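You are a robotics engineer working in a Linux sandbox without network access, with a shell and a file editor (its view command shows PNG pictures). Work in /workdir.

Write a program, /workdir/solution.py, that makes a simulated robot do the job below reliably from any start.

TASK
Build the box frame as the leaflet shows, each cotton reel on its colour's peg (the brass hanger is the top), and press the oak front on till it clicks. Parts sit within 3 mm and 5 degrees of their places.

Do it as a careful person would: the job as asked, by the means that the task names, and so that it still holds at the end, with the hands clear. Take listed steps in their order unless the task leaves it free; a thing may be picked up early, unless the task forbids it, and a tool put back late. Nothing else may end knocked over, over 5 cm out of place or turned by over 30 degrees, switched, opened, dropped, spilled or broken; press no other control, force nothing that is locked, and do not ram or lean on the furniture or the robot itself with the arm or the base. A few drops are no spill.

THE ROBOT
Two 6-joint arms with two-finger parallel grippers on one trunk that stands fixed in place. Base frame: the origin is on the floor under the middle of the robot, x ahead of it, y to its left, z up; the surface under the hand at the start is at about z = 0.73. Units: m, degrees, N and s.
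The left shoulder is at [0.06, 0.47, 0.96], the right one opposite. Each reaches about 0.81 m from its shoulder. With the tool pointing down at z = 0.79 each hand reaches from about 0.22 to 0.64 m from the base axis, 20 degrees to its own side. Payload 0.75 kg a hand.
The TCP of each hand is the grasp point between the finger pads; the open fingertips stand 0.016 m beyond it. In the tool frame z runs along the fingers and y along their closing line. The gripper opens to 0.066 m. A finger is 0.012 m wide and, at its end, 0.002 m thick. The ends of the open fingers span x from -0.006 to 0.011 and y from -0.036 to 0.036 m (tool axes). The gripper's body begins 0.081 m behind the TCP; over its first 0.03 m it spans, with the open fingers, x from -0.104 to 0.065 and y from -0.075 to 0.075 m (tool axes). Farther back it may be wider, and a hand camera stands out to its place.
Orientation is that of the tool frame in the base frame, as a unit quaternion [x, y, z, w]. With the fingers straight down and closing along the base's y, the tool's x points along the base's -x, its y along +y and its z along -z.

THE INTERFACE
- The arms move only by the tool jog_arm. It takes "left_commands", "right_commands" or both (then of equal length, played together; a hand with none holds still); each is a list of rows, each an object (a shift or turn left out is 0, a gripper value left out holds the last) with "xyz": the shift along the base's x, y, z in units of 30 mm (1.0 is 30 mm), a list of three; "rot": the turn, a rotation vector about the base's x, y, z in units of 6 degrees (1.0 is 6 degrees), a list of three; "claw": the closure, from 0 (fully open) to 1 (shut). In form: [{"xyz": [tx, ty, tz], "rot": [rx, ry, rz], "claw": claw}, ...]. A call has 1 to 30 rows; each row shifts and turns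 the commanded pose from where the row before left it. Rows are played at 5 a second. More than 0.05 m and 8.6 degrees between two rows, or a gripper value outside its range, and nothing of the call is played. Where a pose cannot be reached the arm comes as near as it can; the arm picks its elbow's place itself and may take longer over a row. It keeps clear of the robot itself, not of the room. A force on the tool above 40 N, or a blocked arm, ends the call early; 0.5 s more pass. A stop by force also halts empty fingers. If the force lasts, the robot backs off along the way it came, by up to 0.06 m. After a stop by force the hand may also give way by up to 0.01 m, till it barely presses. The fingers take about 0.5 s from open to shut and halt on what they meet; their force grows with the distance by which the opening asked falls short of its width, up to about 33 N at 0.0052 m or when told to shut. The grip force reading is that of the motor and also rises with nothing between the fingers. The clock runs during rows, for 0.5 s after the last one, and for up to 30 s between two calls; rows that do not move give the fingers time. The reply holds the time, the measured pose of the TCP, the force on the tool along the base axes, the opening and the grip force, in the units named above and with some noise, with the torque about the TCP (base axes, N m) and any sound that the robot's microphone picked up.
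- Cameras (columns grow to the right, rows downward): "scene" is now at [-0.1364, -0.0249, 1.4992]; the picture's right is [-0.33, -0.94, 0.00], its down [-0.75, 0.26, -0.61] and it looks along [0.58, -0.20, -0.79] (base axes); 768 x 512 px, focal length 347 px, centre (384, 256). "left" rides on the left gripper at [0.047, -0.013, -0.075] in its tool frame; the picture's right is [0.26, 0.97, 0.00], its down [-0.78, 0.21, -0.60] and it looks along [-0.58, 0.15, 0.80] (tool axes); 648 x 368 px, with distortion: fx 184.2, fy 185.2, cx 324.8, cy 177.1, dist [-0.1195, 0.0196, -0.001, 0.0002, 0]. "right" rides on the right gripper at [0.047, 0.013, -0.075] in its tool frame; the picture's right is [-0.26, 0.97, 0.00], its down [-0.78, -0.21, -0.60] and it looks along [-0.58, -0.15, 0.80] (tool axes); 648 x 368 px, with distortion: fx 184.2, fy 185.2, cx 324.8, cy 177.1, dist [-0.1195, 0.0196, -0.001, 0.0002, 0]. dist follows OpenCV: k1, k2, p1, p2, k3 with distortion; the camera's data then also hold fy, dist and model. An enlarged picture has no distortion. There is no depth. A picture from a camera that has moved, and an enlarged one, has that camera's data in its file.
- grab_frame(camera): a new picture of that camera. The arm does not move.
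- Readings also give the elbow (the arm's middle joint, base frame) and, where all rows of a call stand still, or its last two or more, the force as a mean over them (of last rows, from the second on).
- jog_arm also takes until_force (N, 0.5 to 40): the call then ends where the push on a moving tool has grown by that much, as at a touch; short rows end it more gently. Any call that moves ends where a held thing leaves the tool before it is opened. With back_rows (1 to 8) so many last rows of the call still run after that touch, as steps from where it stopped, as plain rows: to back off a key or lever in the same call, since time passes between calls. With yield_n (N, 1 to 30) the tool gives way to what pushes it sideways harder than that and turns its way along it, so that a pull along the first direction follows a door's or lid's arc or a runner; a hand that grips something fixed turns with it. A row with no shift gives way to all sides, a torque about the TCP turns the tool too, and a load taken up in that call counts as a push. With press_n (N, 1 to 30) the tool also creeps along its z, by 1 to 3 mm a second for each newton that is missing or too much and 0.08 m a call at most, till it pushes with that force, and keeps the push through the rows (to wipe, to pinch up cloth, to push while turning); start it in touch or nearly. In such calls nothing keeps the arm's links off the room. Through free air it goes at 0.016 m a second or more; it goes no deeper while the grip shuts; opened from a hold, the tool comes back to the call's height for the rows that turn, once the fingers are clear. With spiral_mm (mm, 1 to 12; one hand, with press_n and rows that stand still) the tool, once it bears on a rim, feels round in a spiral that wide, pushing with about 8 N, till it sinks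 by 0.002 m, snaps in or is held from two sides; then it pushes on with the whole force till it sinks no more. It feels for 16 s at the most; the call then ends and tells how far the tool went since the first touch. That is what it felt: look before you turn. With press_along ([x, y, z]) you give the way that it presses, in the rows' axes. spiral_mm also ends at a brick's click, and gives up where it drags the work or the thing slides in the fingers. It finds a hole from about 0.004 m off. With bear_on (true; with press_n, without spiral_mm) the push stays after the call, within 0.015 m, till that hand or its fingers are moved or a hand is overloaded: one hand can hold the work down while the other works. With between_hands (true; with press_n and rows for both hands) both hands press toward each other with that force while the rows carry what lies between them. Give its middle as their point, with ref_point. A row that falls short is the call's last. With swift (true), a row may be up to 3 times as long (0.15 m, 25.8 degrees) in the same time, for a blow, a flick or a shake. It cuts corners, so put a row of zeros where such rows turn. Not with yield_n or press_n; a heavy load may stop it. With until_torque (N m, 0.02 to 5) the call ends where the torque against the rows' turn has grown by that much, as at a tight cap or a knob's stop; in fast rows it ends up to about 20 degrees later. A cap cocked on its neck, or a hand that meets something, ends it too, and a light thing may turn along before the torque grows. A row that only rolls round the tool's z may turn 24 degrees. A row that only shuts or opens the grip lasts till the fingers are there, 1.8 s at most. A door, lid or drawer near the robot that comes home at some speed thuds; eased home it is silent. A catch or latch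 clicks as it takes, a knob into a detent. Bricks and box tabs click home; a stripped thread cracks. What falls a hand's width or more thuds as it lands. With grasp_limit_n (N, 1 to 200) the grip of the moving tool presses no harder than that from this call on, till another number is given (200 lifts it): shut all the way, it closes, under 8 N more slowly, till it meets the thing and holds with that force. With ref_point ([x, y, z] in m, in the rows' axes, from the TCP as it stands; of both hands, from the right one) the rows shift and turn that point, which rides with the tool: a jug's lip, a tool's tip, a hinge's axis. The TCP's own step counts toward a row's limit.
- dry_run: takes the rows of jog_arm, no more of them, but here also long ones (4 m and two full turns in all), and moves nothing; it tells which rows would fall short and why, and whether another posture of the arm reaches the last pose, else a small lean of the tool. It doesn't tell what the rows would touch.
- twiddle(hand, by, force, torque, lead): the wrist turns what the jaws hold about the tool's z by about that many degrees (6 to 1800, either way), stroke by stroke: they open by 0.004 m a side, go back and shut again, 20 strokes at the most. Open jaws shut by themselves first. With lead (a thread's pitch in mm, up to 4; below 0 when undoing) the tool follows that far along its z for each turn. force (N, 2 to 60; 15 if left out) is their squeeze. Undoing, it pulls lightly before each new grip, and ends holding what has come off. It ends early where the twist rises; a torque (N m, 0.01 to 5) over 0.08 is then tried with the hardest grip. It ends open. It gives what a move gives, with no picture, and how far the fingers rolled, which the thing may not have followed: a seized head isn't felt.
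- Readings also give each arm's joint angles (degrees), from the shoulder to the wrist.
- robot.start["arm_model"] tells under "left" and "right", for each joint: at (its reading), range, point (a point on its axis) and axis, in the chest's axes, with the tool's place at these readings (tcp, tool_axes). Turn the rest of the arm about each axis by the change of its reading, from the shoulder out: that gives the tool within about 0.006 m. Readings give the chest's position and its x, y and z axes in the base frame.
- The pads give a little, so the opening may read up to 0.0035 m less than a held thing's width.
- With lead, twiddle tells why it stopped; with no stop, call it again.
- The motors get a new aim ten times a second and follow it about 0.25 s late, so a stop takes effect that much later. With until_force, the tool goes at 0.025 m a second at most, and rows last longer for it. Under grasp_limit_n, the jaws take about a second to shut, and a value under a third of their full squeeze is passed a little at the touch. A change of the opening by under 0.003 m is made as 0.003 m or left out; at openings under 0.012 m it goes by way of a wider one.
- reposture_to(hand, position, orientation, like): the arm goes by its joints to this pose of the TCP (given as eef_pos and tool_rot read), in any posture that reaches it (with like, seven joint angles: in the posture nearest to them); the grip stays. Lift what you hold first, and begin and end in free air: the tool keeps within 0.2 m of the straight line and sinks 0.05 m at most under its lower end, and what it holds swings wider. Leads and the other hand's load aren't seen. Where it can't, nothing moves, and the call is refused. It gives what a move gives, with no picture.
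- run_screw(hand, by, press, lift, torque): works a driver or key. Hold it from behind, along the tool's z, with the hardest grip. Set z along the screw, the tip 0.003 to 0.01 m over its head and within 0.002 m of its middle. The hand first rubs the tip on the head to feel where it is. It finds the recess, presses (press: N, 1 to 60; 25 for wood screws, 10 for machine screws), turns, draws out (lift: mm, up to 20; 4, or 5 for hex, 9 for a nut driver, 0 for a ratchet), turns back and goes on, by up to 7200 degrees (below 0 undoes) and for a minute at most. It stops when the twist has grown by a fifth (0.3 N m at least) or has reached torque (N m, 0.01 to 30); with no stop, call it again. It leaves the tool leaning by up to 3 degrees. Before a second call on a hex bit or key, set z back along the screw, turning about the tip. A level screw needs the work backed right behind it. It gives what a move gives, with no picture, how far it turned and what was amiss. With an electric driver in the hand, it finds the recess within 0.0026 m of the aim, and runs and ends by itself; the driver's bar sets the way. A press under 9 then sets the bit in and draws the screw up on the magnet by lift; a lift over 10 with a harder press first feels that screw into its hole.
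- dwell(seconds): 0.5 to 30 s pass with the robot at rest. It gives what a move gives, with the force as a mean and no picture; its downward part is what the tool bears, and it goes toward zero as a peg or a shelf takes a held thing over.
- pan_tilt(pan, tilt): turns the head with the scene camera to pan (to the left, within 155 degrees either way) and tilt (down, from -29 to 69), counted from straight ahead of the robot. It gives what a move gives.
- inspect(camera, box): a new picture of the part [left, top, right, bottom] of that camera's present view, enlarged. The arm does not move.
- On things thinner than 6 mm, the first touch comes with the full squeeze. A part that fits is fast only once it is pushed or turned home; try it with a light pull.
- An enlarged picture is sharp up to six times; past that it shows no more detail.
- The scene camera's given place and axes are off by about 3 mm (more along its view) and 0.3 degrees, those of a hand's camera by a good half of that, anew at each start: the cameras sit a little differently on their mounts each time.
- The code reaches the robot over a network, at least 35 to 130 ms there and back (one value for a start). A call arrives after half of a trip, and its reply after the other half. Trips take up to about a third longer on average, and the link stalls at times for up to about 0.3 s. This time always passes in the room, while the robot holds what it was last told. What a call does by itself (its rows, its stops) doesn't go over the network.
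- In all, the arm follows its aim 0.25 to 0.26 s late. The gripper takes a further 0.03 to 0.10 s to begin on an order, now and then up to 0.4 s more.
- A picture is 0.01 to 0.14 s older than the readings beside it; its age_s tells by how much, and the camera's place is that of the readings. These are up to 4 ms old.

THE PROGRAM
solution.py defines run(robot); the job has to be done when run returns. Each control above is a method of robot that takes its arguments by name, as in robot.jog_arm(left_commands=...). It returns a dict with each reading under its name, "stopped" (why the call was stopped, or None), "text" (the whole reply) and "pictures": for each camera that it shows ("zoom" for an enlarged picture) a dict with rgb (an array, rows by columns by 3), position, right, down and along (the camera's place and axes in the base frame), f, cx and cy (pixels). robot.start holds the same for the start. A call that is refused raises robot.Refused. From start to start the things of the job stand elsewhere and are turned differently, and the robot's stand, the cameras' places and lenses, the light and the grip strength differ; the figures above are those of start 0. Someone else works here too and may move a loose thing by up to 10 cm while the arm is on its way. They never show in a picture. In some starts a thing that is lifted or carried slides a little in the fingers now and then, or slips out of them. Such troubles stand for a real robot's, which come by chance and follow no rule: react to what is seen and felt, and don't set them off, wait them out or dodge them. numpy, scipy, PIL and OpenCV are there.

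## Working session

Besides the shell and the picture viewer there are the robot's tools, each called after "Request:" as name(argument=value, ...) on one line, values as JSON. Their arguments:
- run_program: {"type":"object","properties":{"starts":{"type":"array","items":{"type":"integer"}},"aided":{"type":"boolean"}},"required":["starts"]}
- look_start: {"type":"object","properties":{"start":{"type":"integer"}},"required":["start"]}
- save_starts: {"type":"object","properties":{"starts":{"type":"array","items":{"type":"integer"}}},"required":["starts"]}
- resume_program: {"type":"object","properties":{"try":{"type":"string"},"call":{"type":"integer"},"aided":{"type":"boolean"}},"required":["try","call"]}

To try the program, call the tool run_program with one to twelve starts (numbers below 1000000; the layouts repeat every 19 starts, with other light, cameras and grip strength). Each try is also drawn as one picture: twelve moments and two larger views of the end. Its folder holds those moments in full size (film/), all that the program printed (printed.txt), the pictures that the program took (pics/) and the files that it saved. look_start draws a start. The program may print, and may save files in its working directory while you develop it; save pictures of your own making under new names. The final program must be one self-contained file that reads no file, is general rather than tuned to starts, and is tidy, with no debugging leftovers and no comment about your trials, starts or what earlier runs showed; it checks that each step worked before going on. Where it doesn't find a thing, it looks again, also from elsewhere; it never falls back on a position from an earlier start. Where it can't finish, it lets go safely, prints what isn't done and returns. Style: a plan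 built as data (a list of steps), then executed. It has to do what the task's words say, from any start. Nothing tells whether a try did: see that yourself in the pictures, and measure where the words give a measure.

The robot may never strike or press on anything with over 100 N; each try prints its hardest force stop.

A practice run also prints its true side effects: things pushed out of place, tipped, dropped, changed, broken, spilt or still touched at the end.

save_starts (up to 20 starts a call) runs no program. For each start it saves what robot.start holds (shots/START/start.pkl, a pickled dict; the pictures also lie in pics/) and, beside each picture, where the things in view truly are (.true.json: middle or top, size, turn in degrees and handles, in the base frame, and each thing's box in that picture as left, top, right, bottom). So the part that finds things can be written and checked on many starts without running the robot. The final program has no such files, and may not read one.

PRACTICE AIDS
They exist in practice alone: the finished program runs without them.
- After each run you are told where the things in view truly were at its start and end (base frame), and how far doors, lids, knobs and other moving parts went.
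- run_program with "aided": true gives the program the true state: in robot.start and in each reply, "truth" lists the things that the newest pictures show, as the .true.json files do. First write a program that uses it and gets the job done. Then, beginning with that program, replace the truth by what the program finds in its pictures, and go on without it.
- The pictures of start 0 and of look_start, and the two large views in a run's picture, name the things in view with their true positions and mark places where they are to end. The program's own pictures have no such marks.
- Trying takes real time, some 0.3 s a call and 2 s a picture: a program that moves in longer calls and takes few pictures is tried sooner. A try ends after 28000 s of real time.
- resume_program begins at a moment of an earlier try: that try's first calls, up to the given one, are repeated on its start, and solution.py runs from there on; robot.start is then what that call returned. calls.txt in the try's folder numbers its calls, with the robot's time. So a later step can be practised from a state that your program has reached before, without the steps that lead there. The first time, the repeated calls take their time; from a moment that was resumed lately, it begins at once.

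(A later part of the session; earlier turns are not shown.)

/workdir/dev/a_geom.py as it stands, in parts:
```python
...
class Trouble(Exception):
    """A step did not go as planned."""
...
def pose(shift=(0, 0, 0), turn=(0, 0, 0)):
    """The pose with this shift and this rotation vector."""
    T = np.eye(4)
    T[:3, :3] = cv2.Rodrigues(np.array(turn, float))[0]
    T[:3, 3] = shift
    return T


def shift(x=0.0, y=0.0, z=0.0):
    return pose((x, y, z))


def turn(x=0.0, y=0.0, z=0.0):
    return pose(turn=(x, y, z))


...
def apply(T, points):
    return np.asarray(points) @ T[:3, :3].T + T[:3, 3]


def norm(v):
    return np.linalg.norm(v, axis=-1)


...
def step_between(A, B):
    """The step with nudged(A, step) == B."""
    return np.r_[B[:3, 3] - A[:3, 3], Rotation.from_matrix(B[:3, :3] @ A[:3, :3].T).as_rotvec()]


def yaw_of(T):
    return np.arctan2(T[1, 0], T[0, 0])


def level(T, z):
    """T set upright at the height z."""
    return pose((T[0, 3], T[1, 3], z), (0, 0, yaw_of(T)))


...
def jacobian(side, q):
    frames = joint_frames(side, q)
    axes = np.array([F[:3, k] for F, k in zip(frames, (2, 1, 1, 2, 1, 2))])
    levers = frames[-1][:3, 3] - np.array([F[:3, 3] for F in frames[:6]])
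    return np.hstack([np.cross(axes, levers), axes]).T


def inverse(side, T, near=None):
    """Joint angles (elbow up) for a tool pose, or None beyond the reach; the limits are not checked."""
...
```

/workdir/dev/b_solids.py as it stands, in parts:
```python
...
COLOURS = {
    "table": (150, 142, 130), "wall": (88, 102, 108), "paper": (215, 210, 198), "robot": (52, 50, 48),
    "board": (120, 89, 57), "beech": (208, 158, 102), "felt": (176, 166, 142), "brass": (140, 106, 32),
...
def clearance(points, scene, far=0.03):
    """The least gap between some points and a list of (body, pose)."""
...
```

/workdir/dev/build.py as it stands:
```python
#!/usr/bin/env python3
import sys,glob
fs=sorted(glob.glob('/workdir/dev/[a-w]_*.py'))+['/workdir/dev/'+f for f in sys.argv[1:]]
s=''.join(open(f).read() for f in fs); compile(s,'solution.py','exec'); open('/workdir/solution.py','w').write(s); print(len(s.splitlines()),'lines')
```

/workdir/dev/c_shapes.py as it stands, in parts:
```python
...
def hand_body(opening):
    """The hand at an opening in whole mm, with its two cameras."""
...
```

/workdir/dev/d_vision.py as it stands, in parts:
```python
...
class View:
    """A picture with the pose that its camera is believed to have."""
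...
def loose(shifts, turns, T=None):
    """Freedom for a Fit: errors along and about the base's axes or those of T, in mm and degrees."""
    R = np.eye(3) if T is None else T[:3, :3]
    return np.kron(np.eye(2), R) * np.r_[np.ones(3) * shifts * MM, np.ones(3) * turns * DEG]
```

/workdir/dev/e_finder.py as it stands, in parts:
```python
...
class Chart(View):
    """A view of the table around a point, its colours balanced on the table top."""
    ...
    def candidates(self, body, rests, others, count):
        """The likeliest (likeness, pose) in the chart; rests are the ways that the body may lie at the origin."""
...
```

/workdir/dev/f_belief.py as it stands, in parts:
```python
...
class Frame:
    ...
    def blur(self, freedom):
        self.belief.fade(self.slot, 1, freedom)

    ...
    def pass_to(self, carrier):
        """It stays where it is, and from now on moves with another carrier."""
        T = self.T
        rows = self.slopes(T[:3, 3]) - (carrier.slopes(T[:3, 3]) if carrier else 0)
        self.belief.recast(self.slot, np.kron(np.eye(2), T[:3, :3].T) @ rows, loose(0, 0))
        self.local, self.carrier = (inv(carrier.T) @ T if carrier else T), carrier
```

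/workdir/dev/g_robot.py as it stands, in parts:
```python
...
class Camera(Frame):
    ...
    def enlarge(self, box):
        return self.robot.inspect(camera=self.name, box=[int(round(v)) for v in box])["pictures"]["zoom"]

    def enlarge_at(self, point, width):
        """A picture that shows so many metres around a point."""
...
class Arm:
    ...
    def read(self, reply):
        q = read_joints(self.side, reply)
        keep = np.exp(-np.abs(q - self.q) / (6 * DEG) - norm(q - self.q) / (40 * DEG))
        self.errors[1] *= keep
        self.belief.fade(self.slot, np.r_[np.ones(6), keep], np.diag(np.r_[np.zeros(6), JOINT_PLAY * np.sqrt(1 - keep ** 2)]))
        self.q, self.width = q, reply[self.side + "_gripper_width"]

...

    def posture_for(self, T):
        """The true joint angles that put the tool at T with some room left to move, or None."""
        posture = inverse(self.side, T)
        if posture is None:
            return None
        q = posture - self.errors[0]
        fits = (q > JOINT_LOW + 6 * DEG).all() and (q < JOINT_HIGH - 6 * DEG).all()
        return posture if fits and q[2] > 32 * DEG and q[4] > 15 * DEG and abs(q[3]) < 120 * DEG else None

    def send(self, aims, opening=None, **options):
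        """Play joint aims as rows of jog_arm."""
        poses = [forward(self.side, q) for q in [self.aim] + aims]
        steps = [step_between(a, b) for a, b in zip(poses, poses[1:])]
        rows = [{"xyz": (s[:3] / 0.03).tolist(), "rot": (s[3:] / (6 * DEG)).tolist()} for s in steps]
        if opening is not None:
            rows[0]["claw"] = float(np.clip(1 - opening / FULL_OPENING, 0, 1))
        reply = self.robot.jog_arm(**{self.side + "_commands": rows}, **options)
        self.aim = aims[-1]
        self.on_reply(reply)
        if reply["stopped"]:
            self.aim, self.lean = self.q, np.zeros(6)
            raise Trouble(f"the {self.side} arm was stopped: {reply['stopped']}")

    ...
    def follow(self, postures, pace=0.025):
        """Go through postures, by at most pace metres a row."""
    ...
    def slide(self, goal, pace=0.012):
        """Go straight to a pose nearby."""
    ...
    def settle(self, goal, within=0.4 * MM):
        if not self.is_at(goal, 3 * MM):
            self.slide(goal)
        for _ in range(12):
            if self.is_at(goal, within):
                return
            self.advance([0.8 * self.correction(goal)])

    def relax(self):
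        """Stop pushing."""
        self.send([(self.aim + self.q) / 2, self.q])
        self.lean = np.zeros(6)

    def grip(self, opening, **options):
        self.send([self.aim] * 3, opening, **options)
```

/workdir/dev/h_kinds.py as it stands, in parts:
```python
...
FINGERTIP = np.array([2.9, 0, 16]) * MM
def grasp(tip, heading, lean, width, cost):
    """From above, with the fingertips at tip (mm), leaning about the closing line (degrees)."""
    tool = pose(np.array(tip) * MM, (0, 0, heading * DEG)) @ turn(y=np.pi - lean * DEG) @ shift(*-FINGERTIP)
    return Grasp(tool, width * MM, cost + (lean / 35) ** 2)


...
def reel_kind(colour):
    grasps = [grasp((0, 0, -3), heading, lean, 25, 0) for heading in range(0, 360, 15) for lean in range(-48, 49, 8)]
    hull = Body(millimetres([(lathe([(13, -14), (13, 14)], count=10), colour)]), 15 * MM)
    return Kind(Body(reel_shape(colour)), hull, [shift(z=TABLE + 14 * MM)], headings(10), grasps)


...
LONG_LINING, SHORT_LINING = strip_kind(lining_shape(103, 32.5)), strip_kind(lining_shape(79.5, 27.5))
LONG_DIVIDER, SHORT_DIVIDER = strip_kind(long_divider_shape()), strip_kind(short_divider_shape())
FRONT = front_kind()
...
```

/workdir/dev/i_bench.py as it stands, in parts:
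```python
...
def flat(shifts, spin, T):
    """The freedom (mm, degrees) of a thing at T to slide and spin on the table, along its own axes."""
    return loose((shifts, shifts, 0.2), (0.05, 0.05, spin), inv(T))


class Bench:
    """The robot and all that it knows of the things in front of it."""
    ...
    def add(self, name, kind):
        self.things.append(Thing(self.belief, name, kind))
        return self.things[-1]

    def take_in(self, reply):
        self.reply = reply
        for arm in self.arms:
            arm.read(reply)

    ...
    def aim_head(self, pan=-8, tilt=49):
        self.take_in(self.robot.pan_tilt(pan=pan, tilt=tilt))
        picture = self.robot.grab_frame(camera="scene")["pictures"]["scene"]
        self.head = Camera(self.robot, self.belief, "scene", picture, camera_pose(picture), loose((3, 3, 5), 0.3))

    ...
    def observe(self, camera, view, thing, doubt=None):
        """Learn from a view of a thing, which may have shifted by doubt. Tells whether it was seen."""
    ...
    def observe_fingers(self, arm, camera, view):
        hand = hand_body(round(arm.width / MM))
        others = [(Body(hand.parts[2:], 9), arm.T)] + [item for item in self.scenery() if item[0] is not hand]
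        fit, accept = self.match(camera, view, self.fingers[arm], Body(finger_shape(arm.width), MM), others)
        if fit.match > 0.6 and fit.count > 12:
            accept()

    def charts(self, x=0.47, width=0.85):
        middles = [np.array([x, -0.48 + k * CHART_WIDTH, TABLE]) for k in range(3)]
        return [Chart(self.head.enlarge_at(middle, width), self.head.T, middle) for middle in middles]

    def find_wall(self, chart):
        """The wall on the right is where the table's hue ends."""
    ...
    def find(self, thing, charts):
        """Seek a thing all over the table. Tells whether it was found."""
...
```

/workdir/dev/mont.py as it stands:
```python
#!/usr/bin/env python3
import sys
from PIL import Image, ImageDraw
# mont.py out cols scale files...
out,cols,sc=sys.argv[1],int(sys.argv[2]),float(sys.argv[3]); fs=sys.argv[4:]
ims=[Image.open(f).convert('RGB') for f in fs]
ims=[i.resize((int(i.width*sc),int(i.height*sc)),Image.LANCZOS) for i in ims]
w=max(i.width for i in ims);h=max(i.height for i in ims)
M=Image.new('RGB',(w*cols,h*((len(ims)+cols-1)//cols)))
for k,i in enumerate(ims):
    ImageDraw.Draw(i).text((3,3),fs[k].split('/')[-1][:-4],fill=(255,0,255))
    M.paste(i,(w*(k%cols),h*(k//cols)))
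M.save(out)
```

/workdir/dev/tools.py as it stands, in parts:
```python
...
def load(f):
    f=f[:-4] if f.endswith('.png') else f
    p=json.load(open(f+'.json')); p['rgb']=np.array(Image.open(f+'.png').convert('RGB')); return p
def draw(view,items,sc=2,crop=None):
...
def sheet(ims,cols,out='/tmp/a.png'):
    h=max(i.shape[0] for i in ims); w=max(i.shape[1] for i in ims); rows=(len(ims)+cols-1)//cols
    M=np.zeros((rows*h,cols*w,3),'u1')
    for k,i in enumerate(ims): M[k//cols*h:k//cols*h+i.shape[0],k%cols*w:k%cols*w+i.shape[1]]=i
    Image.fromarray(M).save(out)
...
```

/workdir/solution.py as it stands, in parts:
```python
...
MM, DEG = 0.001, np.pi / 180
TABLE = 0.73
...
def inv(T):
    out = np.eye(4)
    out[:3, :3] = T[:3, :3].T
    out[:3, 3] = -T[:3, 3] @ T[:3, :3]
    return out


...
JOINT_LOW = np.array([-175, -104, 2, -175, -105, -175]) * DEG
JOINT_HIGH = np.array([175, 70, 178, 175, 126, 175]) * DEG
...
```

```bash
cd /workdir; sed -i 's/"paper": (215, 210, 198)/"paper": (290, 282, 266)/' dev/b_solids.py; sed -i 's/headings(10), grasps/headings(15), grasps/' dev/h_kinds.py; sed -i '/DBG.append/d' dev/i_bench.py
cat > dev/j_planner.py <<'E'


# ---------------------------------------------------------------- choosing grasps and routes

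Hold = namedtuple("Hold", "cost arm grasp choice")    # choice: the index of the pose that the thing has then
REACH_IN, LET_GO = 14 * MM, 6 * MM                    # how much wider than a thing the fingers open
MEETING_POINTS = [(0.36, 0.0, 0.93), (0.33, -0.09, 0.95), (0.33, 0.09, 0.95), (0.43, 0.0, 0.95)]


def strain(q):
    """What it costs to work in a posture: a stretched arm or a straight or twisted wrist is unsteady."""
    q = q / DEG
    return (max(0, 55 - q[2]) / 13) ** 2 + (max(0, 40 - q[4], q[4] - 108) / 15) ** 2 + (q[3] / 70) ** 2 \
        + (max(0, abs(q[5]) - 140) / 15) ** 2


class Planner:
    def __init__(self, bench):
        self.bench = bench

    def obstacles(self, *but):
        things = [t for t in self.bench.things if t.known and t not in but and t.carrier not in self.bench.arms]
        return [(t.kind.hull, t.T) for t in things] + [(TABLE_TOP, np.eye(4)), (TRUNK, np.eye(4))]

    def outfit(self, arm, posture=None):
        """The hand, the forearm and what the hand holds."""
        bodies = arm.bodies(posture)[:2]
        return bodies + [(t.kind.hull, bodies[0][1] @ t.local) for t in self.bench.things if t.carrier is arm]

    def room(self, arm, posture, scene):
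        return min(clearance(apply(T, body.probes), scene) for body, T in self.outfit(arm, posture))

    def route(self, arm, goal):
        """Postures that lead to the goal, well clear of everything."""
        other, start, rng = self.bench.other(arm), arm.posture, np.random.default_rng(0)
        scene = self.obstacles() + self.outfit(other) + other.bodies()[2:]
        ends = [(q, self.room(arm, q, scene)) for q in (start, goal)]

        def is_clear(path, margin):
            samples = [a + (b - a) * share for a, b in zip(path, path[1:])
                       for share in np.linspace(1, 0, 2 + int(norm(b - a) / (3 * DEG)))[:-1]]
            return all(self.room(arm, q, scene) > min(margin, *(gap - 2 * MM + 0.03 * norm(q - end) for end, gap in ends))
                       for q in rng.permutation(samples))

        def raised(q, height):
            slopes = jacobian(arm.side, q) * np.repeat([1, 0.15], 3)[:, None]
            return q + np.linalg.solve(slopes.T @ slopes + 1e-4 * np.eye(6), slopes[2] * height)

        for attempt in range(400):
            height = (0, 0.03, 0.06, 0.1, 0.15)[attempt % 5]
            a, b = raised(start, height), raised(goal, height)
            swerve = rng.normal(size=6) * [1, 0.6, 1, 0.3, 0.6, 0.3] * min(attempt // 5 * 2, 25) * DEG
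            shares = np.sort(rng.random((2, 6)), 0) if attempt >= 5 else ()
            path = [start, a, *(a + (b - a) * share + swerve for share in shares), b, goal]
            if all(arm.suits(q, 0) for q in path[1:-1]) or attempt == 0:
                if is_clear(path, 0.025 if attempt < 200 else 0.012):
                    return path[1:] if attempt else [goal]
        raise Trouble(f"no free way for the {arm.side} arm")

    def stance(self, arm, tool, width, scene):
        """What it costs to have the tool at a pose; infinite where it can't be."""
        posture = arm.posture_for(tool)
        if posture is None or arm.posture_for(shift(z=0.05) @ tool) is None:
            return np.inf
        probes = hand_body(round(width / MM)).probes
        near = probes[:, 2] > -34 * MM
        body = clearance(apply(tool, probes[~near]), scene)
        tips = clearance(apply(tool, probes[near]), scene) if body > 7 * MM else 0
        if tips < 0.5 * MM:
            return np.inf
        return strain(posture) + (max(0, 6 - tips / MM) / 3) ** 2 + (max(0, 25 - body / MM) / 9) ** 2

    def holds(self, arm, thing, poses, spare, grasps=None):
        """The ways, cheapest first, in which an arm can hold a thing that lies at one of the poses."""
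        scene, costs, found = self.obstacles(thing), {}, []
        for g in grasps or thing.kind.grasps:
            options = []
            for T in poses:
                tool = T @ g.tool
                key = (tool.round(3) + 0.0).tobytes()
                if key not in costs:
                    costs[key] = self.stance(arm, tool, g.width + spare, scene) if tool[2, 2] < -0.5 else np.inf
                options.append(costs[key])
            if min(options) < np.inf:
                found.append(Hold(min(options), arm, g, int(np.argmin(options))))
        return sorted(found, key=lambda hold: hold.cost + hold.grasp.cost)
E
cat > dev/x_dev.py <<'E'


# ================= development only
import pickle,time,os
np.set_printoptions(precision=1,suppress=True,linewidth=220)
U=np.array([1e3]*3+[1/DEG]*3)
LOG=[]; DRAW=True
def log(*a): LOG.append(f'[{len(REC.calls)}] '+' '.join(str(x) for x in a))
class Rec:
    def __init__(s,robot): s.r=robot; s.start=robot.start; s.Refused=robot.Refused; s.calls=[]; s.truth=robot.start.get('truth')
    def __getattr__(s,name):
        def f(**kw):
            r=getattr(s.r,name)(**kw); s.calls.append((name,kw,{**r,'pictures':{k:{a:b for a,b in p.items() if a!='rgb'} for k,p in r['pictures'].items()}}))
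            s.truth=r.get('truth') or s.truth
            for l in r['text'].split('\n'):
                if not l.startswith(('t:','left_','right_','chest','head','left j','right j','stops so')) and name=='jog_arm': log('  >',l[:200])
            return r
        return f
    def save(s):
        pickle.dump((s.start,s.calls),open('rec.pkl','wb')); open('log.txt','w').write('\n'.join(LOG)+'\n')
def overlay(view,fit):
    if not hasattr(view,'im'): view.im=np.clip(view.rgb,0,255).astype('u1')[...,::-1].copy(); view.n=len(REC.calls)
    if hasattr(fit,'good') and len(fit.good)==len(fit.edges.at):
        for p,g in zip(np.rint(fit.edges.at).astype(int),fit.good): view.im[p[1],p[0]]=(0,255,0) if g else (255,0,255)
    os.makedirs('ov',exist_ok=True); cv2.imwrite(f'ov/{view.n:04d}.jpg',view.im,[1,92,cv2.IMWRITE_JPEG_SAMPLING_FACTOR,cv2.IMWRITE_JPEG_SAMPLING_FACTOR_444])
_match=Bench.match
def match(self,camera,view,frame,body,others,doubt=None):
    T=frame.T; fit,acc=_match(self,camera,view,frame,body,others,doubt)
    log('   fit',camera.name,getattr(frame,'name','fingers'),'wide' if doubt is not None else '',f'{fit.match:.2f} n{fit.count:.0f}',step_between(T,fit.T)*U); k=len(LOG)-1
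    if DRAW and doubt is None: overlay(view,fit)
    def a():
        LOG[k]+=' *'; acc()
    return fit,a
Bench.match=match
def dev(main):
    def run(robot):
        global REC
        REC=Rec(robot); t0=time.time()
        try: main(REC)
        finally: REC.save(); print('calls',len(REC.calls),'real',round(time.time()-t0),'cpu',round(time.process_time()))
    return run
E
cat > dev/x_front.py <<'E'
def down(p,yaw=0,lean=0): return pose(p,(0,0,yaw*DEG))@turn(y=np.pi-lean*DEG)
def setup(robot):
    b=Bench(robot); P=Planner(b)
    for arm,p in ((b.left,(0.3,0.5,1.08)),(b.right,(0.3,-0.49,1.08))): arm.follow(P.route(arm,inverse(arm.side,down(p))))
    b.aim_head(); ch=b.charts()
    for k,K in enumerate([LONG_LINING]*2+[SHORT_LINING]*2+[LONG_DIVIDER]*2+[SHORT_DIVIDER]*2):
        s=b.add('s%d'%k,K); s.put(shift(0,RACK_SLOTS[k]*MM,6*MM+K.body.high[2]),loose(1,1),b.rack); s.known=True
    fr=b.add('front',FRONT); b.find_wall(ch[0])
    for t in [b.rack,b.back,fr,b.leaflet]+[b.add(c,reel_kind(c)) for c in 'red orange yellow green blue purple pink black white'.split()]:
        if not b.find(t,b.charts(0.75,1.3) if t is b.leaflet else ch): print('MISSING',t.name)
        log(t.name,t.T[:3,3]*1e3,yaw_of(t.T)/DEG)
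    return b,P,fr
def look(b,arm,*things,scene=True,fingers=False):
    v=View(arm.camera.enlarge(HAND_VIEW))
    if fingers: b.observe_fingers(arm,arm.camera,v)
    for t in things: b.observe(arm.camera,v,t)
    if scene:
        v=View(b.head.enlarge_at(things[0].T[:3,3],0.42))
        for t in things: b.observe(b.head,v,t)
        if fingers: b.observe_fingers(arm,b.head,v)
def main(robot):
    b,P,fr=setup(robot); arm=b.right
    for yaw in (30,-30,90):
        arm.follow(P.route(arm,arm.posture_for(down(b.back.T[:3,3]+[-0.03,-0.04,0.13],yaw,0)))); look(b,arm,b.back,fingers=True)
    hs=P.holds(arm,fr,[fr.T],REACH_IN); h=hs[0]; print(h.cost,h.grasp.tool[:3,3]*1e3,h.grasp.tool[:3,2]*10)
    goal=lambda z: shift(z=z)@fr.T@h.grasp.tool
    arm.grip(0.04); arm.follow(P.route(arm,arm.posture_for(goal(0.04)))); look(b,arm,fr,fingers=True)
    arm.settle(goal(0.012)); look(b,arm,fr,fingers=True); arm.settle(goal(0.008))
    for k in range(7):
        arm.slide(shift(z=-0.0025)@arm.T); print('tip z',round((apply(arm.T,FINGERTIP)[2]-TABLE)*1e3,1),b.reply['right_force'])
    arm.relax(); print('tip',apply(inv(fr.T)@arm.T,FINGERTIP)*1e3)
    arm.grip(0); print(arm.width,b.reply['right_grasp_force']); look(b,arm,fr)
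    fr.pass_to(arm); L0=fr.local
    for k in range(5):
        arm.slide(shift(z=0.015)@arm.T,0.004); fr.blur(loose(3,3)); look(b,arm,fr)
        print(round((apply(arm.T,FINGERTIP)[2]-TABLE)*1e3,1),arm.width,b.reply['right_force'],b.reply['right_moment'],step_between(L0,fr.local)*U)
run=dev(main)
E
dev/build.py x_dev.py x_front.py
```

```text
1188 lines
```

Request:
run_program(starts=[5], aided=true)

```text
start 5: the program crashed; ended at 0 s after 0 calls; force stops 0; side effects: none; picture: runs/009_start5/film.png
truly, at the start (base frame, m): box frame back middle [0.435, -0.069, 0.749], turned -87.0 degrees; long lining strip middle [0.443, 0.125, 0.757], turned 15.0 degrees; long lining strip middle [0.434, 0.16, 0.757], turned 15.0 degrees; short lining strip middle [0.424, 0.195, 0.757], turned 15.0 degrees; short lining strip middle [0.415, 0.23, 0.757], turned 15.0 degrees; long divider middle [0.406, 0.265, 0.752], turned 15.0 degrees; long divider middle [0.397, 0.299, 0.752], turned 15.0 degrees; short divider middle [0.387, 0.334, 0.752], turned 15.0 degrees; short divider middle [0.378, 0.369, 0.752], turned 15.0 degrees; red cotton reel middle [0.304, -0.527, 0.744], turned -116.0 degrees; orange cotton reel middle [0.322, -0.39, 0.744], turned -97.0 degrees; yellow cotton reel middle [0.263, -0.313, 0.744], turned -82.0 degrees; green cotton reel middle [0.239, -0.472, 0.744], turned -102.0 degrees; blue cotton reel middle [0.249, -0.228, 0.744], turned -122.0 degrees; purple cotton reel middle [0.322, -0.272, 0.744], turned -89.0 degrees; pink cotton reel middle [0.255, -0.358, 0.744], turned 1.0 degrees
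truly, at the end (base frame, m): box frame back middle [0.435, -0.069, 0.749], turned -87.0 degrees; long lining strip middle [0.443, 0.125, 0.757], turned 15.0 degrees; long lining strip middle [0.434, 0.16, 0.757], turned 15.0 degrees; short lining strip middle [0.424, 0.195, 0.757], turned 15.0 degrees; short lining strip middle [0.415, 0.23, 0.757], turned 15.0 degrees; long divider middle [0.406, 0.265, 0.752], turned 15.0 degrees; long divider middle [0.397, 0.299, 0.752], turned 15.0 degrees; short divider middle [0.387, 0.334, 0.752], turned 15.0 degrees; short divider middle [0.378, 0.369, 0.752], turned 15.0 degrees; red cotton reel middle [0.304, -0.527, 0.744], turned -116.0 degrees; orange cotton reel middle [0.322, -0.39, 0.744], turned -97.0 degrees; yellow cotton reel middle [0.263, -0.313, 0.744], turned -82.0 degrees; green cotton reel middle [0.239, -0.472, 0.744], turned -102.0 degrees; blue cotton reel middle [0.249, -0.228, 0.744], turned -122.0 degrees; purple cotton reel middle [0.322, -0.272, 0.744], turned -89.0 degrees; pink cotton reel middle [0.255, -0.358, 0.744], turned 1.0 degrees
calls 0 real 0 cpu 0
Traceback (most recent call last):
  File "solution.py", line 1149, in run
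    try: main(REC)
         ~~~~^^^^^
  File "solution.py", line 1173, in main
    b,P,fr=setup(robot); arm=b.right
           ~~~~~^^^^^^^
  File "solution.py", line 1155, in setup
    for arm,p in ((b.left,(0.3,0.5,1.08)),(b.right,(0.3,-0.49,1.08))): arm.follow(P.route(arm,inverse(arm.side,down(p))))
                                                                                  ~~~~~~~^^^^^^^^^^^^^^^^^^^^^^^^^^^^^^^
  File "solution.py", line 1079, in route
    if all(arm.suits(q, 0) for q in path[1:-1]) or attempt == 0:
       ~~~^^^^^^^^^^^^^^^^^^^^^^^^^^^^^^^^^^^^^
  File "solution.py", line 1079, in <genexpr>
    if all(arm.suits(q, 0) for q in path[1:-1]) or attempt == 0:
           ^^^^^^^^^
AttributeError: 'Arm' object has no attribute 'suits'
```

```bash
cd /workdir; python3 - <<'E'
s=open('dev/g_robot.py').read()
a=s.index('    def posture_for'); b=s.index('    def send')
s=s[:a]+'''    def suits(self, posture, spare=6 * DEG):
        q = posture - self.errors[0]
        return ((q > JOINT_LOW + spare).all() and (q < JOINT_HIGH - spare).all()
                and q[2] > 26 * DEG + spare and q[4] > 9 * DEG + spare and abs(q[3]) < 126 * DEG - spare)

    def posture_for(self, T):
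        """The true joint angles that put the tool at T with some room left to move, or None."""
        posture = inverse(self.side, T)
        return posture if posture is not None and self.suits(posture) else None

'''+s[b:]
open('dev/g_robot.py','w').write(s)
E
dev/build.py x_dev.py x_front.py; wc -l dev/?_*.py; python3 -m pyflakes solution.py; python3 -m pylint --version
```

```text
1189 lines
  133 dev/a_geom.py
  125 dev/b_solids.py
   99 dev/c_shapes.py
  176 dev/d_vision.py
   71 dev/e_finder.py
   77 dev/f_belief.py
  154 dev/g_robot.py
   59 dev/h_kinds.py
  131 dev/i_bench.py
   86 dev/j_planner.py
   43 dev/x_base.py
   32 dev/x_base2.py
   41 dev/x_dev.py
   37 dev/x_front.py
 1264 total
python3.13: No module named pyflakes
python3.13: No module named pylint
```

Request:
run_program(starts=[5], aided=true)

```text
start 5: the program crashed; ended at 84 s after 59 calls; force stops 0; side effects: none; picture: runs/010_start5/film.png
truly, at the start (base frame, m): box frame back middle [0.435, -0.069, 0.749], turned -87.0 degrees; long lining strip middle [0.443, 0.125, 0.757], turned 15.0 degrees; long lining strip middle [0.434, 0.16, 0.757], turned 15.0 degrees; short lining strip middle [0.424, 0.195, 0.757], turned 15.0 degrees; short lining strip middle [0.415, 0.23, 0.757], turned 15.0 degrees; long divider middle [0.406, 0.265, 0.752], turned 15.0 degrees; long divider middle [0.397, 0.299, 0.752], turned 15.0 degrees; short divider middle [0.387, 0.334, 0.752], turned 15.0 degrees; short divider middle [0.378, 0.369, 0.752], turned 15.0 degrees; red cotton reel middle [0.304, -0.527, 0.744], turned -116.0 degrees; orange cotton reel middle [0.322, -0.39, 0.744], turned -97.0 degrees; yellow cotton reel middle [0.263, -0.313, 0.744],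 turned -82.0 degrees; green cotton reel middle [0.239, -0.472, 0.744], turned -102.0 degrees; blue cotton reel middle [0.249, -0.228, 0.744], turned -122.0 degrees; purple cotton reel middle [0.322, -0.272, 0.744], turned -89.0 degrees; pink cotton reel middle [0.255, -0.358, 0.744], turned 1.0 degrees
truly, at the end (base frame, m): box frame back middle [0.435, -0.069, 0.749], turned -87.0 degrees; long lining strip middle [0.443, 0.125, 0.757], turned 15.0 degrees; long lining strip middle [0.434, 0.16, 0.757], turned 15.0 degrees; short lining strip middle [0.424, 0.195, 0.757], turned 15.0 degrees; short lining strip middle [0.415, 0.23, 0.757], turned 15.0 degrees; long divider middle [0.406, 0.265, 0.752], turned 15.0 degrees; long divider middle [0.397, 0.299, 0.752], turned 15.0 degrees; short divider middle [0.387, 0.334, 0.752], turned 15.0 degrees; short divider middle [0.378, 0.369, 0.752], turned 15.0 degrees; red cotton reel middle [0.304, -0.527, 0.744], turned -116.0 degrees; orange cotton reel middle [0.322, -0.39, 0.744], turned -97.0 degrees; yellow cotton reel middle [0.263, -0.313, 0.744], turned -82.0 degrees; green cotton reel middle [0.239, -0.472, 0.744], turned -102.0 degrees; blue cotton reel middle [0.249, -0.228, 0.744], turned -122.0 degrees; purple cotton reel middle [0.322, -0.272, 0.744], turned -89.0 degrees; pink cotton reel middle [0.255, -0.358, 0.744], turned 1.0 degrees
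MISSING leaflet
2.4376258964101022e-08 [ -2.9 -95.   64.5] [ -0.   0. -10.]
tip z 54.6 [2.1, -0.2, 5.1]
tip z 52.5 [4.6, 1.2, 4.1]
tip z 50.4 [5.6, 1.4, 5.1]
tip z 47.1 [4.5, 1.2, 5.2]
tip z 46.3 [1.9, -1.2, 7.5]
tip z 46.2 [0.9, 0.2, 10.9]
tip z 46.1 [6.4, -0.1, 15.7]
tip [ -0.  -95.5  46.5]
0.0237 33.4
46.6 0.0237 [3.6, 0.2, -10.3] [0.11, -0.74, 0.03] [ 1.2  1.   0.5 -1.   0.6  0.1]
56.5 0.024 [2.8, 0.7, -13.2] [0.07, -0.8, 0.05] [ 1.3  0.1  2.8 -0.4  1.4  0.1]
71.3 0.0242 [-2.1, -0.5, -12.7] [0.03, -0.69, 0.06] [ 3.1 -0.6  4.2  0.1  1.8  0.1]
88.0 0.0243 [1.0, 1.3, -11.3] [0.01, -0.61, 0.05] [ 4.  -1.6  6.6  0.7  1.7  0.1]
calls 59 real 67 cpu 24
Traceback (most recent call last):
  File "solution.py", line 1150, in run
    try: main(REC)
         ~~~~^^^^^
  File "solution.py", line 1187, in main
    arm.slide(shift(z=0.015)@arm.T,0.004); fr.blur(loose(3,3)); look(b,arm,fr)
    ~~~~~~~~~^^^^^^^^^^^^^^^^^^^^^^^^^^^^
  File "solution.py", line 808, in slide
    self.follow(postures, pace)
    ~~~~~~~~~~~^^^^^^^^^^^^^^^^
  File "solution.py", line 798, in follow
    self.advance(moves)
    ~~~~~~~~~~~~^^^^^^^
  File "solution.py", line 784, in advance
    self.send(aims[1:] + aims[-1:])
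    ~~~~~~~~~^^^^^^^^^^^^^^^^^^^^^^
  File "solution.py", line 774, in send
    raise Trouble(f"the {self.side} arm was stopped: {reply['stopped']}")
<run_path>.Trouble: the right arm was stopped: stopped in row 5 (right hand): the held thing left the tool; the commanded pose is now the measured one
```

```bash
cd /workdir/runs/010_start5; cut -c1-150 log.txt; ls ov; python3 ../../dev/mont.py /tmp/a.png 2 1 $(ls ov/* | tail -n 4) $(ls ov/* | tail -n 12 | head -2)
```

```text
[7]    fit scene rack  0.87 n389 [ 0.2  0.1 -0.4 -0.1  0.1 -0. ] *
[7] rack [408.9 247.3 730. ] 15.019517703611106
[7]    fit scene back  0.92 n455 [ 0.   1.   1.8 -0.1 -0.  -0.1] *
[7] back [420.8 -68.9 730. ] -86.557586500428
[7]    fit scene front  0.99 n473 [-0.2  2.7 -0.9  0.1  0.1 -0.1] *
[7] front [ 471.1 -360.   730. ] 92.05603464836334
[10] leaflet [0. 0. 0.] 0.0
[10]    fit scene red  0.94 n68 [ 0.9 -1.4 -0.  -0.  -0.  -0. ] *
[10] red [ 304.  -525.8  744. ] -0.014327220335300163
[10]    fit scene orange  0.74 n52 [-0.1  0.1 -0.  -0.  -0.   0. ] *
[10] orange [ 322.  -389.5  744. ] 0.01927015434330743
[10]    fit scene yellow  0.68 n49 [ 0. -0. -0. -0. -0.  0.] *
[10] yellow [ 262.9 -312.6  744. ] 0.011368826183646277
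[10]    fit scene green  0.90 n68 [-0.   0.1  0.  -0.   0.  -0. ] *
[10] green [ 239.6 -471.5  744. ] -0.047992081154925675
[10]    fit scene blue  0.84 n60 [-0.3  0.8  0.  -0.   0.   0. ] *
[10] blue [ 249.6 -228.5  744. ] -0.0004956509622969892
[10]    fit scene purple  0.80 n54 [ 0.  -0.1  0.  -0.   0.  -0. ] *
[10] purple [ 322.6 -271.4  744. ] -0.0017432427853404113
[10]    fit scene pink  0.96 n72 [ 0. -0.  0. -0.  0.  0.] *
[10] pink [ 254.8 -358.   744. ] 0.009453772806435435
[10]    fit scene black  0.76 n55 [-0.  0.  0. -0.  0. -0.] *
[10] black [ 313.2 -314.5  744. ] -0.015092001012832298
[10]    fit scene white  0.88 n57 [ 0.  0.  0.  0. -0. -0.] *
[10] white [ 319.  -471.1  744. ] -0.001021539799249762
[12]    fit right fingers  0.89 n140 [ 1.9  0.3 -1.   0.   0.1 -0.1] *
[12]    fit right back  0.94 n611 [ 6.7 -1.2 -0.1 -1.8 -3.3 -0.2] *
[13]    fit scene back  0.88 n624 [-0.2 -0.1  0.4  0.   0.   0. ] *
[13]    fit scene fingers  0.63 n19 [-0.2 -0.4 -0.1  0.1 -0.  -0. ] *
[15]    fit right fingers  0.99 n142 [ 0.  -0.  -0.  -0.  -0.1 -0. ] *
[15]    fit right back  0.96 n608 [ 0.2 -0.2 -0.1  0.2  0.   0. ] *
[16]    fit scene back  0.88 n617 [-0.1  0.1  0.2  0.   0.   0. ] *
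[16]    fit scene fingers  0.85 n31 [-0.   0.2  0.   0.  -0.   0. ] *
[18]    fit right fingers  0.98 n144 [-0.  0. -0.  0.  0. -0.] *
[18]    fit right back  0.92 n554 [-0.4  0.9  0.3  0.3  0.1  0.1] *
[19]    fit scene back  0.89 n633 [ 0.   0.   0.1 -0.   0.  -0. ] *
[19]    fit scene fingers  1.00 n13 [-0.  -0.3  0.   0.  -0.   0. ] *
[22]    fit right fingers  0.92 n124 [ 0. -0. -0. -0. -0.  0.] *
[22]    fit right front  0.76 n158 [-0.9 -2.1 -0.1 -0.1  0.   0.2] *
[23]    fit scene front  0.96 n726 [ 0.1 -0.1 -0.3  0.   0.  -0. ] *
[23]    fit scene fingers  0.72 n21 [-0.3 -0.2 -0.4 -0.   0.   0. ] *
[29]    fit right fingers  0.88 n120 [ 0. -0. -0. -0. -0.  0.] *
[29]    fit right front  0.76 n143 [-0.2 -0.2 -0.1 -0.   0.1 -0. ] *
[30]    fit scene front  0.95 n693 [ 0.1  0.  -0.1 -0.   0.  -0. ] *
[30]    fit scene fingers  0.67 n31 [-0.4  0.6 -0.8 -0.1  0.   0.1] *
[45]    fit right front  0.77 n114 [-0.8 -0.7 -0.2 -0.1  0.1  0.1] *
[46]    fit scene front  0.95 n690 [ 0.1 -0.  -0.1  0.   0.  -0.1] *
[48]    fit right front  0.92 n197 [ 0.8  1.6  1.1  1.2 -0.3 -0.2] *
[49]    fit scene front  0.96 n697 [ 0.1 -1.2 -3.5 -0.8 -1.2  0.1] *
[51]    fit right front  0.81 n123 [-1.   0.1 -2.2  0.8  0.6 -0. ] *
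[52]    fit scene front  0.46 n332 [ 0.8  1.1 -1.3 -0.5 -0.9 -0.8]
[54]    fit right front  0.85 n148 [-0.7  1.7 -1.5  0.4  0.5 -0.1] *
[55]    fit scene front  0.14 n102 [ 1.3  0.1  0.1  0.2 -0.2 -0.2]
[57]    fit right front  0.80 n97 [-1.1  0.9 -2.4 -0.1  0.6  0. ] *
[58]    fit scene front  0.09 n66 [ 1.4  0.   0.8  0.2 -0.3 -0.1]
[59]   > stopped in row 5 (right hand): the held thing left the tool; the commanded pose is now the measured one
0007.jpg
0012.jpg
0013.jpg
0015.jpg
0016.jpg
0018.jpg
0019.jpg
0022.jpg
0023.jpg
0029.jpg
0030.jpg
0045.jpg
0046.jpg
0048.jpg
0049.jpg
0051.jpg
0052.jpg
0054.jpg
0055.jpg
0057.jpg
0058.jpg
```

View /tmp/a.png

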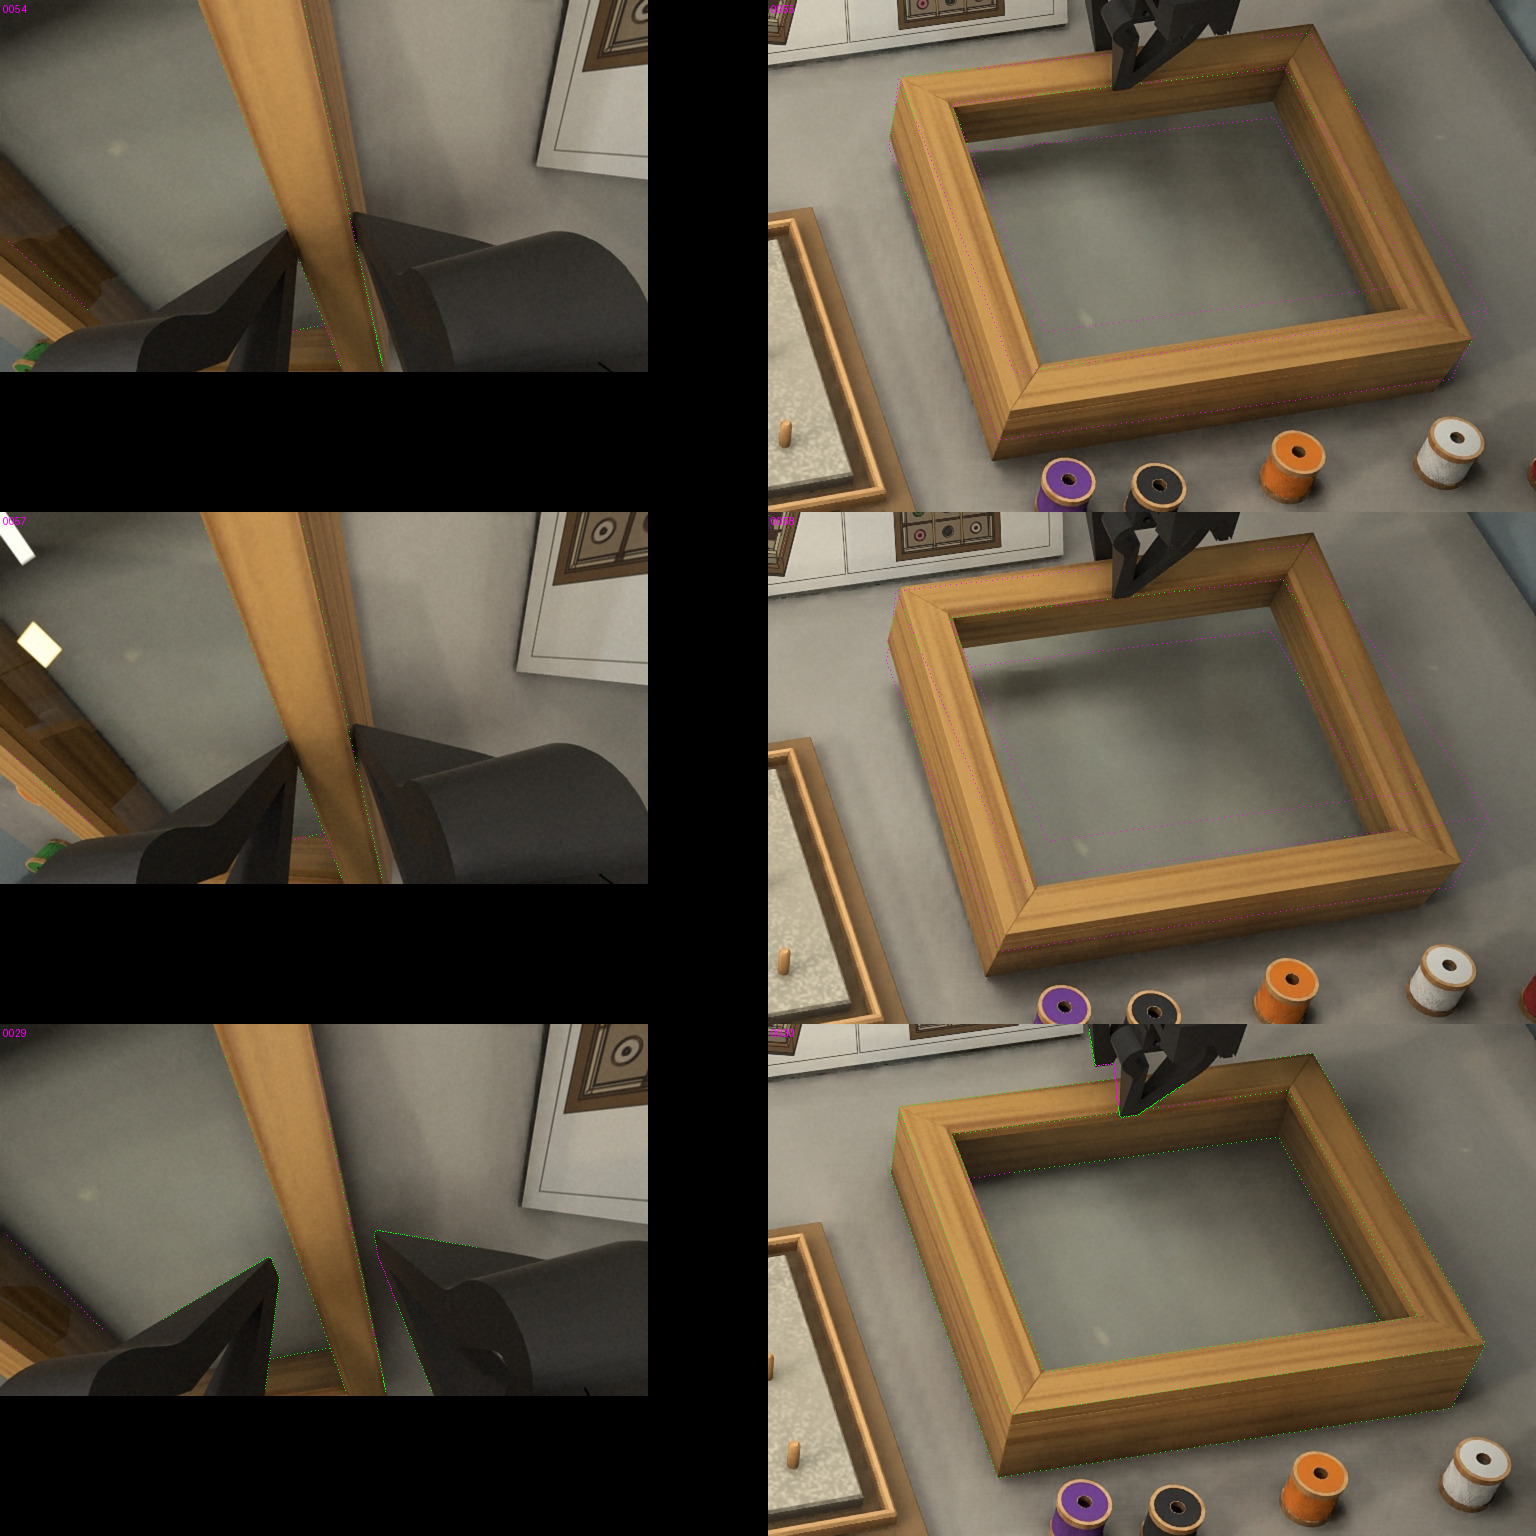

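```bash
cd /workdir; python3 - <<'E'
s=open('dev/x_front.py').read()
a=s.index("    for yaw in (30")
s=s[:a]+'''    for yaw in (30,):
        arm.follow(P.route(arm,arm.posture_for(down(b.back.T[:3,3]+[-0.03,-0.04,0.13],yaw,0)))); look(b,arm,b.back,fingers=True)
    def sc(d=None): return b.observe(b.head,View(b.head.enlarge_at(fr.T[:3,3]+[0,0,.03],0.42)),fr,d)
    for th in (28,38,18):
        gs=[]
        for sy in (0,180):
            for flip in (0,180):
                t=th*DEG; inner=np.array([0,-83+4.3*np.tan(t-5.5*DEG),47.2]); w=(inner[1]+107)/np.cos(t); mid=inner-w/2*np.array([0,np.cos(t),np.sin(t)])
                gs.append(Grasp(turn(z=sy*DEG)@shift(*mid*MM)@turn(x=t)@turn(y=np.pi)@turn(z=flip*DEG)@shift(*-FINGERTIP),w*MM,0))
        h=P.holds(arm,fr,[fr.T],LET_GO,gs)[0]; G=h.grasp.tool; print('theta',th,h.cost,G[:3,3]*1e3,G[:3,2]*10,h.grasp.width)
        goal=lambda z: shift(z=z)@fr.T@G
        arm.grip(h.grasp.width+0.012); arm.follow(P.route(arm,arm.posture_for(goal(0.05)))); look(b,arm,fr,fingers=True)
        arm.settle(goal(0.025),MM); arm.settle(goal(0.004)); look(b,arm,fr,fingers=True); arm.settle(goal(0))
        for k in range(4):
            e=goal(0)[2,3]-arm.T[2,3]
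            if e<-0.0003: arm.slide(shift(z=e)@arm.T)
        print('err',step_between(goal(0),arm.T)*U)
        arm.grip(0); sc(loose(3,3)); print('shut',arm.width,step_between(goal(0),arm.T)*U)
        T0=level(fr.T,TABLE); fr.pass_to(arm); L0=fr.local
        try:
          for z in (4,8,12,16,20,20,20,20,10,3,0):
            arm.slide(shift(z=z*MM)@T0@inv(fr.local),0.004); fr.blur(loose(1.5,1.5))
            if z==20: b.take_in(robot.dwell(seconds=8))
            sc()
            if z not in(10,3): print(z,arm.width,b.reply['right_force'][2],b.reply['right_moment'][:2],'pose',step_between(T0,fr.T)*U,'slip',step_between(inv(L0),inv(fr.local))*U)
        except Trouble as e: print(e)
        arm.relax(); arm.grip(h.grasp.width+0.012); fr.put(level(fr.T,TABLE),flat(3,2,fr.T)); arm.slide(shift(z=0.05)@arm.T); sc(flat(10,5,fr.T))
run=dev(main)
'''
open('dev/x_front.py','w').write(s)
E
dev/build.py x_dev.py x_front.py
```

```text
1202 lines
```

Request:
run_program(starts=[5], aided=true)

```text
start 5: the program crashed; ended at 38 s after 13 calls; force stops 0; side effects: none; picture: runs/011_start5/film.png
truly, at the start (base frame, m): box frame back middle [0.435, -0.069, 0.749], turned -87.0 degrees; long lining strip middle [0.443, 0.125, 0.757], turned 15.0 degrees; long lining strip middle [0.434, 0.16, 0.757], turned 15.0 degrees; short lining strip middle [0.424, 0.195, 0.757], turned 15.0 degrees; short lining strip middle [0.415, 0.23, 0.757], turned 15.0 degrees; long divider middle [0.406, 0.265, 0.752], turned 15.0 degrees; long divider middle [0.397, 0.299, 0.752], turned 15.0 degrees; short divider middle [0.387, 0.334, 0.752], turned 15.0 degrees; short divider middle [0.378, 0.369, 0.752], turned 15.0 degrees; red cotton reel middle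 [0.304, -0.527, 0.744], turned -116.0 degrees; orange cotton reel middle [0.322, -0.39, 0.744], turned -97.0 degrees; yellow cotton reel middle [0.263, -0.313, 0.744], turned -82.0 degrees; green cotton reel middle [0.239, -0.472, 0.744], turned -102.0 degrees; blue cotton reel middle [0.249, -0.228, 0.744], turned -122.0 degrees; purple cotton reel middle [0.322, -0.272, 0.744], turned -89.0 degrees; pink cotton reel middle [0.255, -0.358, 0.744], turned 1.0 degrees
truly, at the end (base frame, m): box frame back middle [0.435, -0.069, 0.749], turned -87.0 degrees; long lining strip middle [0.443, 0.125, 0.757], turned 15.0 degrees; long lining strip middle [0.434, 0.16, 0.757], turned 15.0 degrees; short lining strip middle [0.424, 0.195, 0.757], turned 15.0 degrees; short lining strip middle [0.415, 0.23, 0.757], turned 15.0 degrees; long divider middle [0.406, 0.265, 0.752], turned 15.0 degrees; long divider middle [0.397, 0.299, 0.752], turned 15.0 degrees; short divider middle [0.387, 0.334, 0.752], turned 15.0 degrees; short divider middle [0.378, 0.369, 0.752], turned 15.0 degrees; red cotton reel middle [0.304, -0.527, 0.744], turned -116.0 degrees; orange cotton reel middle [0.322, -0.39, 0.744], turned -97.0 degrees; yellow cotton reel middle [0.263, -0.313, 0.744], turned -82.0 degrees; green cotton reel middle [0.239, -0.472, 0.744], turned -102.0 degrees; blue cotton reel middle [0.249, -0.228, 0.744], turned -122.0 degrees; purple cotton reel middle [0.322, -0.272, 0.744], turned -89.0 degrees; pink cotton reel middle [0.255, -0.358, 0.744], turned 1.0 degrees
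MISSING leaflet
calls 13 real 37 cpu 23
Traceback (most recent call last):
  File "solution.py", line 1150, in run
    try: main(REC)
         ~~~~^^^^^
  File "solution.py", line 1184, in main
    h=P.holds(arm,fr,[fr.T],LET_GO,gs)[0]; G=h.grasp.tool; print('theta',th,h.cost,G[:3,3]*1e3,G[:3,2]*10,h.grasp.width)
      ~~~~~~~~~~~~~~~~~~~~~~~~~~~~~~~~^^^
IndexError: list index out of range
```

```bash
cd /workdir; cat >> dev/tools.py <<'E'
class End(BaseException): pass
class Replay:
    Refused=type('Refused',(Exception,),{})
    def __init__(s,d,stop=None):
        s.d=glob.glob(f'/workdir/runs/{d}*')[0] if not os.path.isdir(f'/workdir/runs/{d}') else f'/workdir/runs/{d}'; s.start,s.calls=pickle.load(open(s.d+'/rec.pkl','rb')); s.k=0; s.stop=stop or len(s.calls)
    def reply(s,n):
        r=dict(s.calls[n-1][2]); r['pictures']={k:dict(p,rgb=np.array(Image.open(f'{s.d}/pics/{n:03d}_{k}.png').convert('RGB'))) for k,p in r['pictures'].items()}; return r
    def __getattr__(s,name):
        def f(**kw):
            if s.k>=s.stop or s.calls[s.k][0]!=name: raise End(f'call {s.k+1} {name}')
            s.k+=1; return s.reply(s.k)
        return f
def replay(d,stop=None,src=None):
    """Run a solution on recorded replies; returns its globals and the locals of the frames where it ended."""
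    R=Replay(d,stop); G={'__name__':'sol'}; f=src or R.d+'/solution.py'; exec(compile(open(f).read(),f,'exec'),G); os.makedirs('/tmp/rp',exist_ok=True); os.chdir('/tmp/rp'); L={}
    try: G['run'](R)
    except End as e:
        print('END',e); tb=e.__traceback__
        while tb: L[tb.tb_frame.f_code.co_name]=dict(tb.tb_frame.f_locals); tb=tb.tb_next
    os.chdir('/workdir'); return G,L
E
python3 - <<'E'
s=open('dev/x_front.py').read()
s=s.replace("for flip in (0,180):","for flip,le in itertools.product((0,180),range(-30,31,10)):").replace("@turn(x=t)@turn(y=np.pi)@turn(z=flip*DEG)@shift(*-FINGERTIP),w*MM,0)","@turn(x=t)@shift(z=0.005*abs(np.sin(le*DEG)))@turn(y=np.pi+le*DEG)@turn(z=flip*DEG)@shift(*-FINGERTIP),w*MM,(le/15)**2)")
open('dev/x_front.py','w').write(s)
E
dev/build.py x_dev.py x_front.py; cat > /tmp/t.py <<'E'
exec(open('/workdir/dev/tools.py').read())
G,L=replay('011',src='/workdir/solution.py'); globals().update(L['main'])
print(arm.posture_for(goal(0))/DEG)
R=Replay('011'); ims=[]
for n,y in zip((8,9,10),(-.48,-.12,.24)):
    c=Chart(R.reply(n)['pictures']['zoom'],None,[0.75,y,TABLE]); cs=c.candidates(LEAFLET.body,LEAFLET.rests,[],1); fs=[Fit(c,LEAFLET.body,T,loose((15,15,0),(0,0,4))) for s,T in cs]
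    print([(round(float(s),2),T[:2,3]*1e3,round(yaw_of(T)/DEG),round(f.match,2),round(f.count)) for (s,T),f in zip(cs,fs)]); ims.append(draw(c,fs,1))
sheet(ims[1:2],1)
E
python3 /tmp/t.py
```

```text
1202 lines
calls 3 real 0 cpu 1Traceback (most recent call last):
  File "/tmp/t.py", line 2, in <module>
    G,L=replay('011',src='/workdir/solution.py'); globals().update(L['main'])
        ~~~~~~^^^^^^^^^^^^^^^^^^^^^^^^^^^^^^^^^^
  File "<string>", line 50, in replay
  File "/workdir/solution.py", line 1150, in run
    try: main(REC)
         ~~~~^^^^^
  File "/workdir/solution.py", line 1174, in main
    b,P,fr=setup(robot); arm=b.right
           ~~~~~^^^^^^^
  File "/workdir/solution.py", line 1157, in setup
    b.aim_head(); ch=b.charts()
    ~~~~~~~~~~^^
  File "/workdir/solution.py", line 941, in aim_head
    picture = self.robot.grab_frame(camera="scene")["pictures"]["scene"]
              ~~~~~~~~~~~~~~~~~~~~~^^^^^^^^^^^^^^^^
  File "/workdir/solution.py", line 1124, in f
    r=getattr(s.r,name)(**kw); s.calls.append((name,kw,{**r,'pictures':{k:{a:b for a,b in p.items() if a!='rgb'} for k,p in r['pictures'].items()}}))
  File "<string>", line 45, in f
  File "<string>", line 41, in reply
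    fp = builtins.open(filename, "rb")
FileNotFoundError: [Errno 2] No such file or directory: '/workdir/runs/011_start5/pics/004_scene.png'
```

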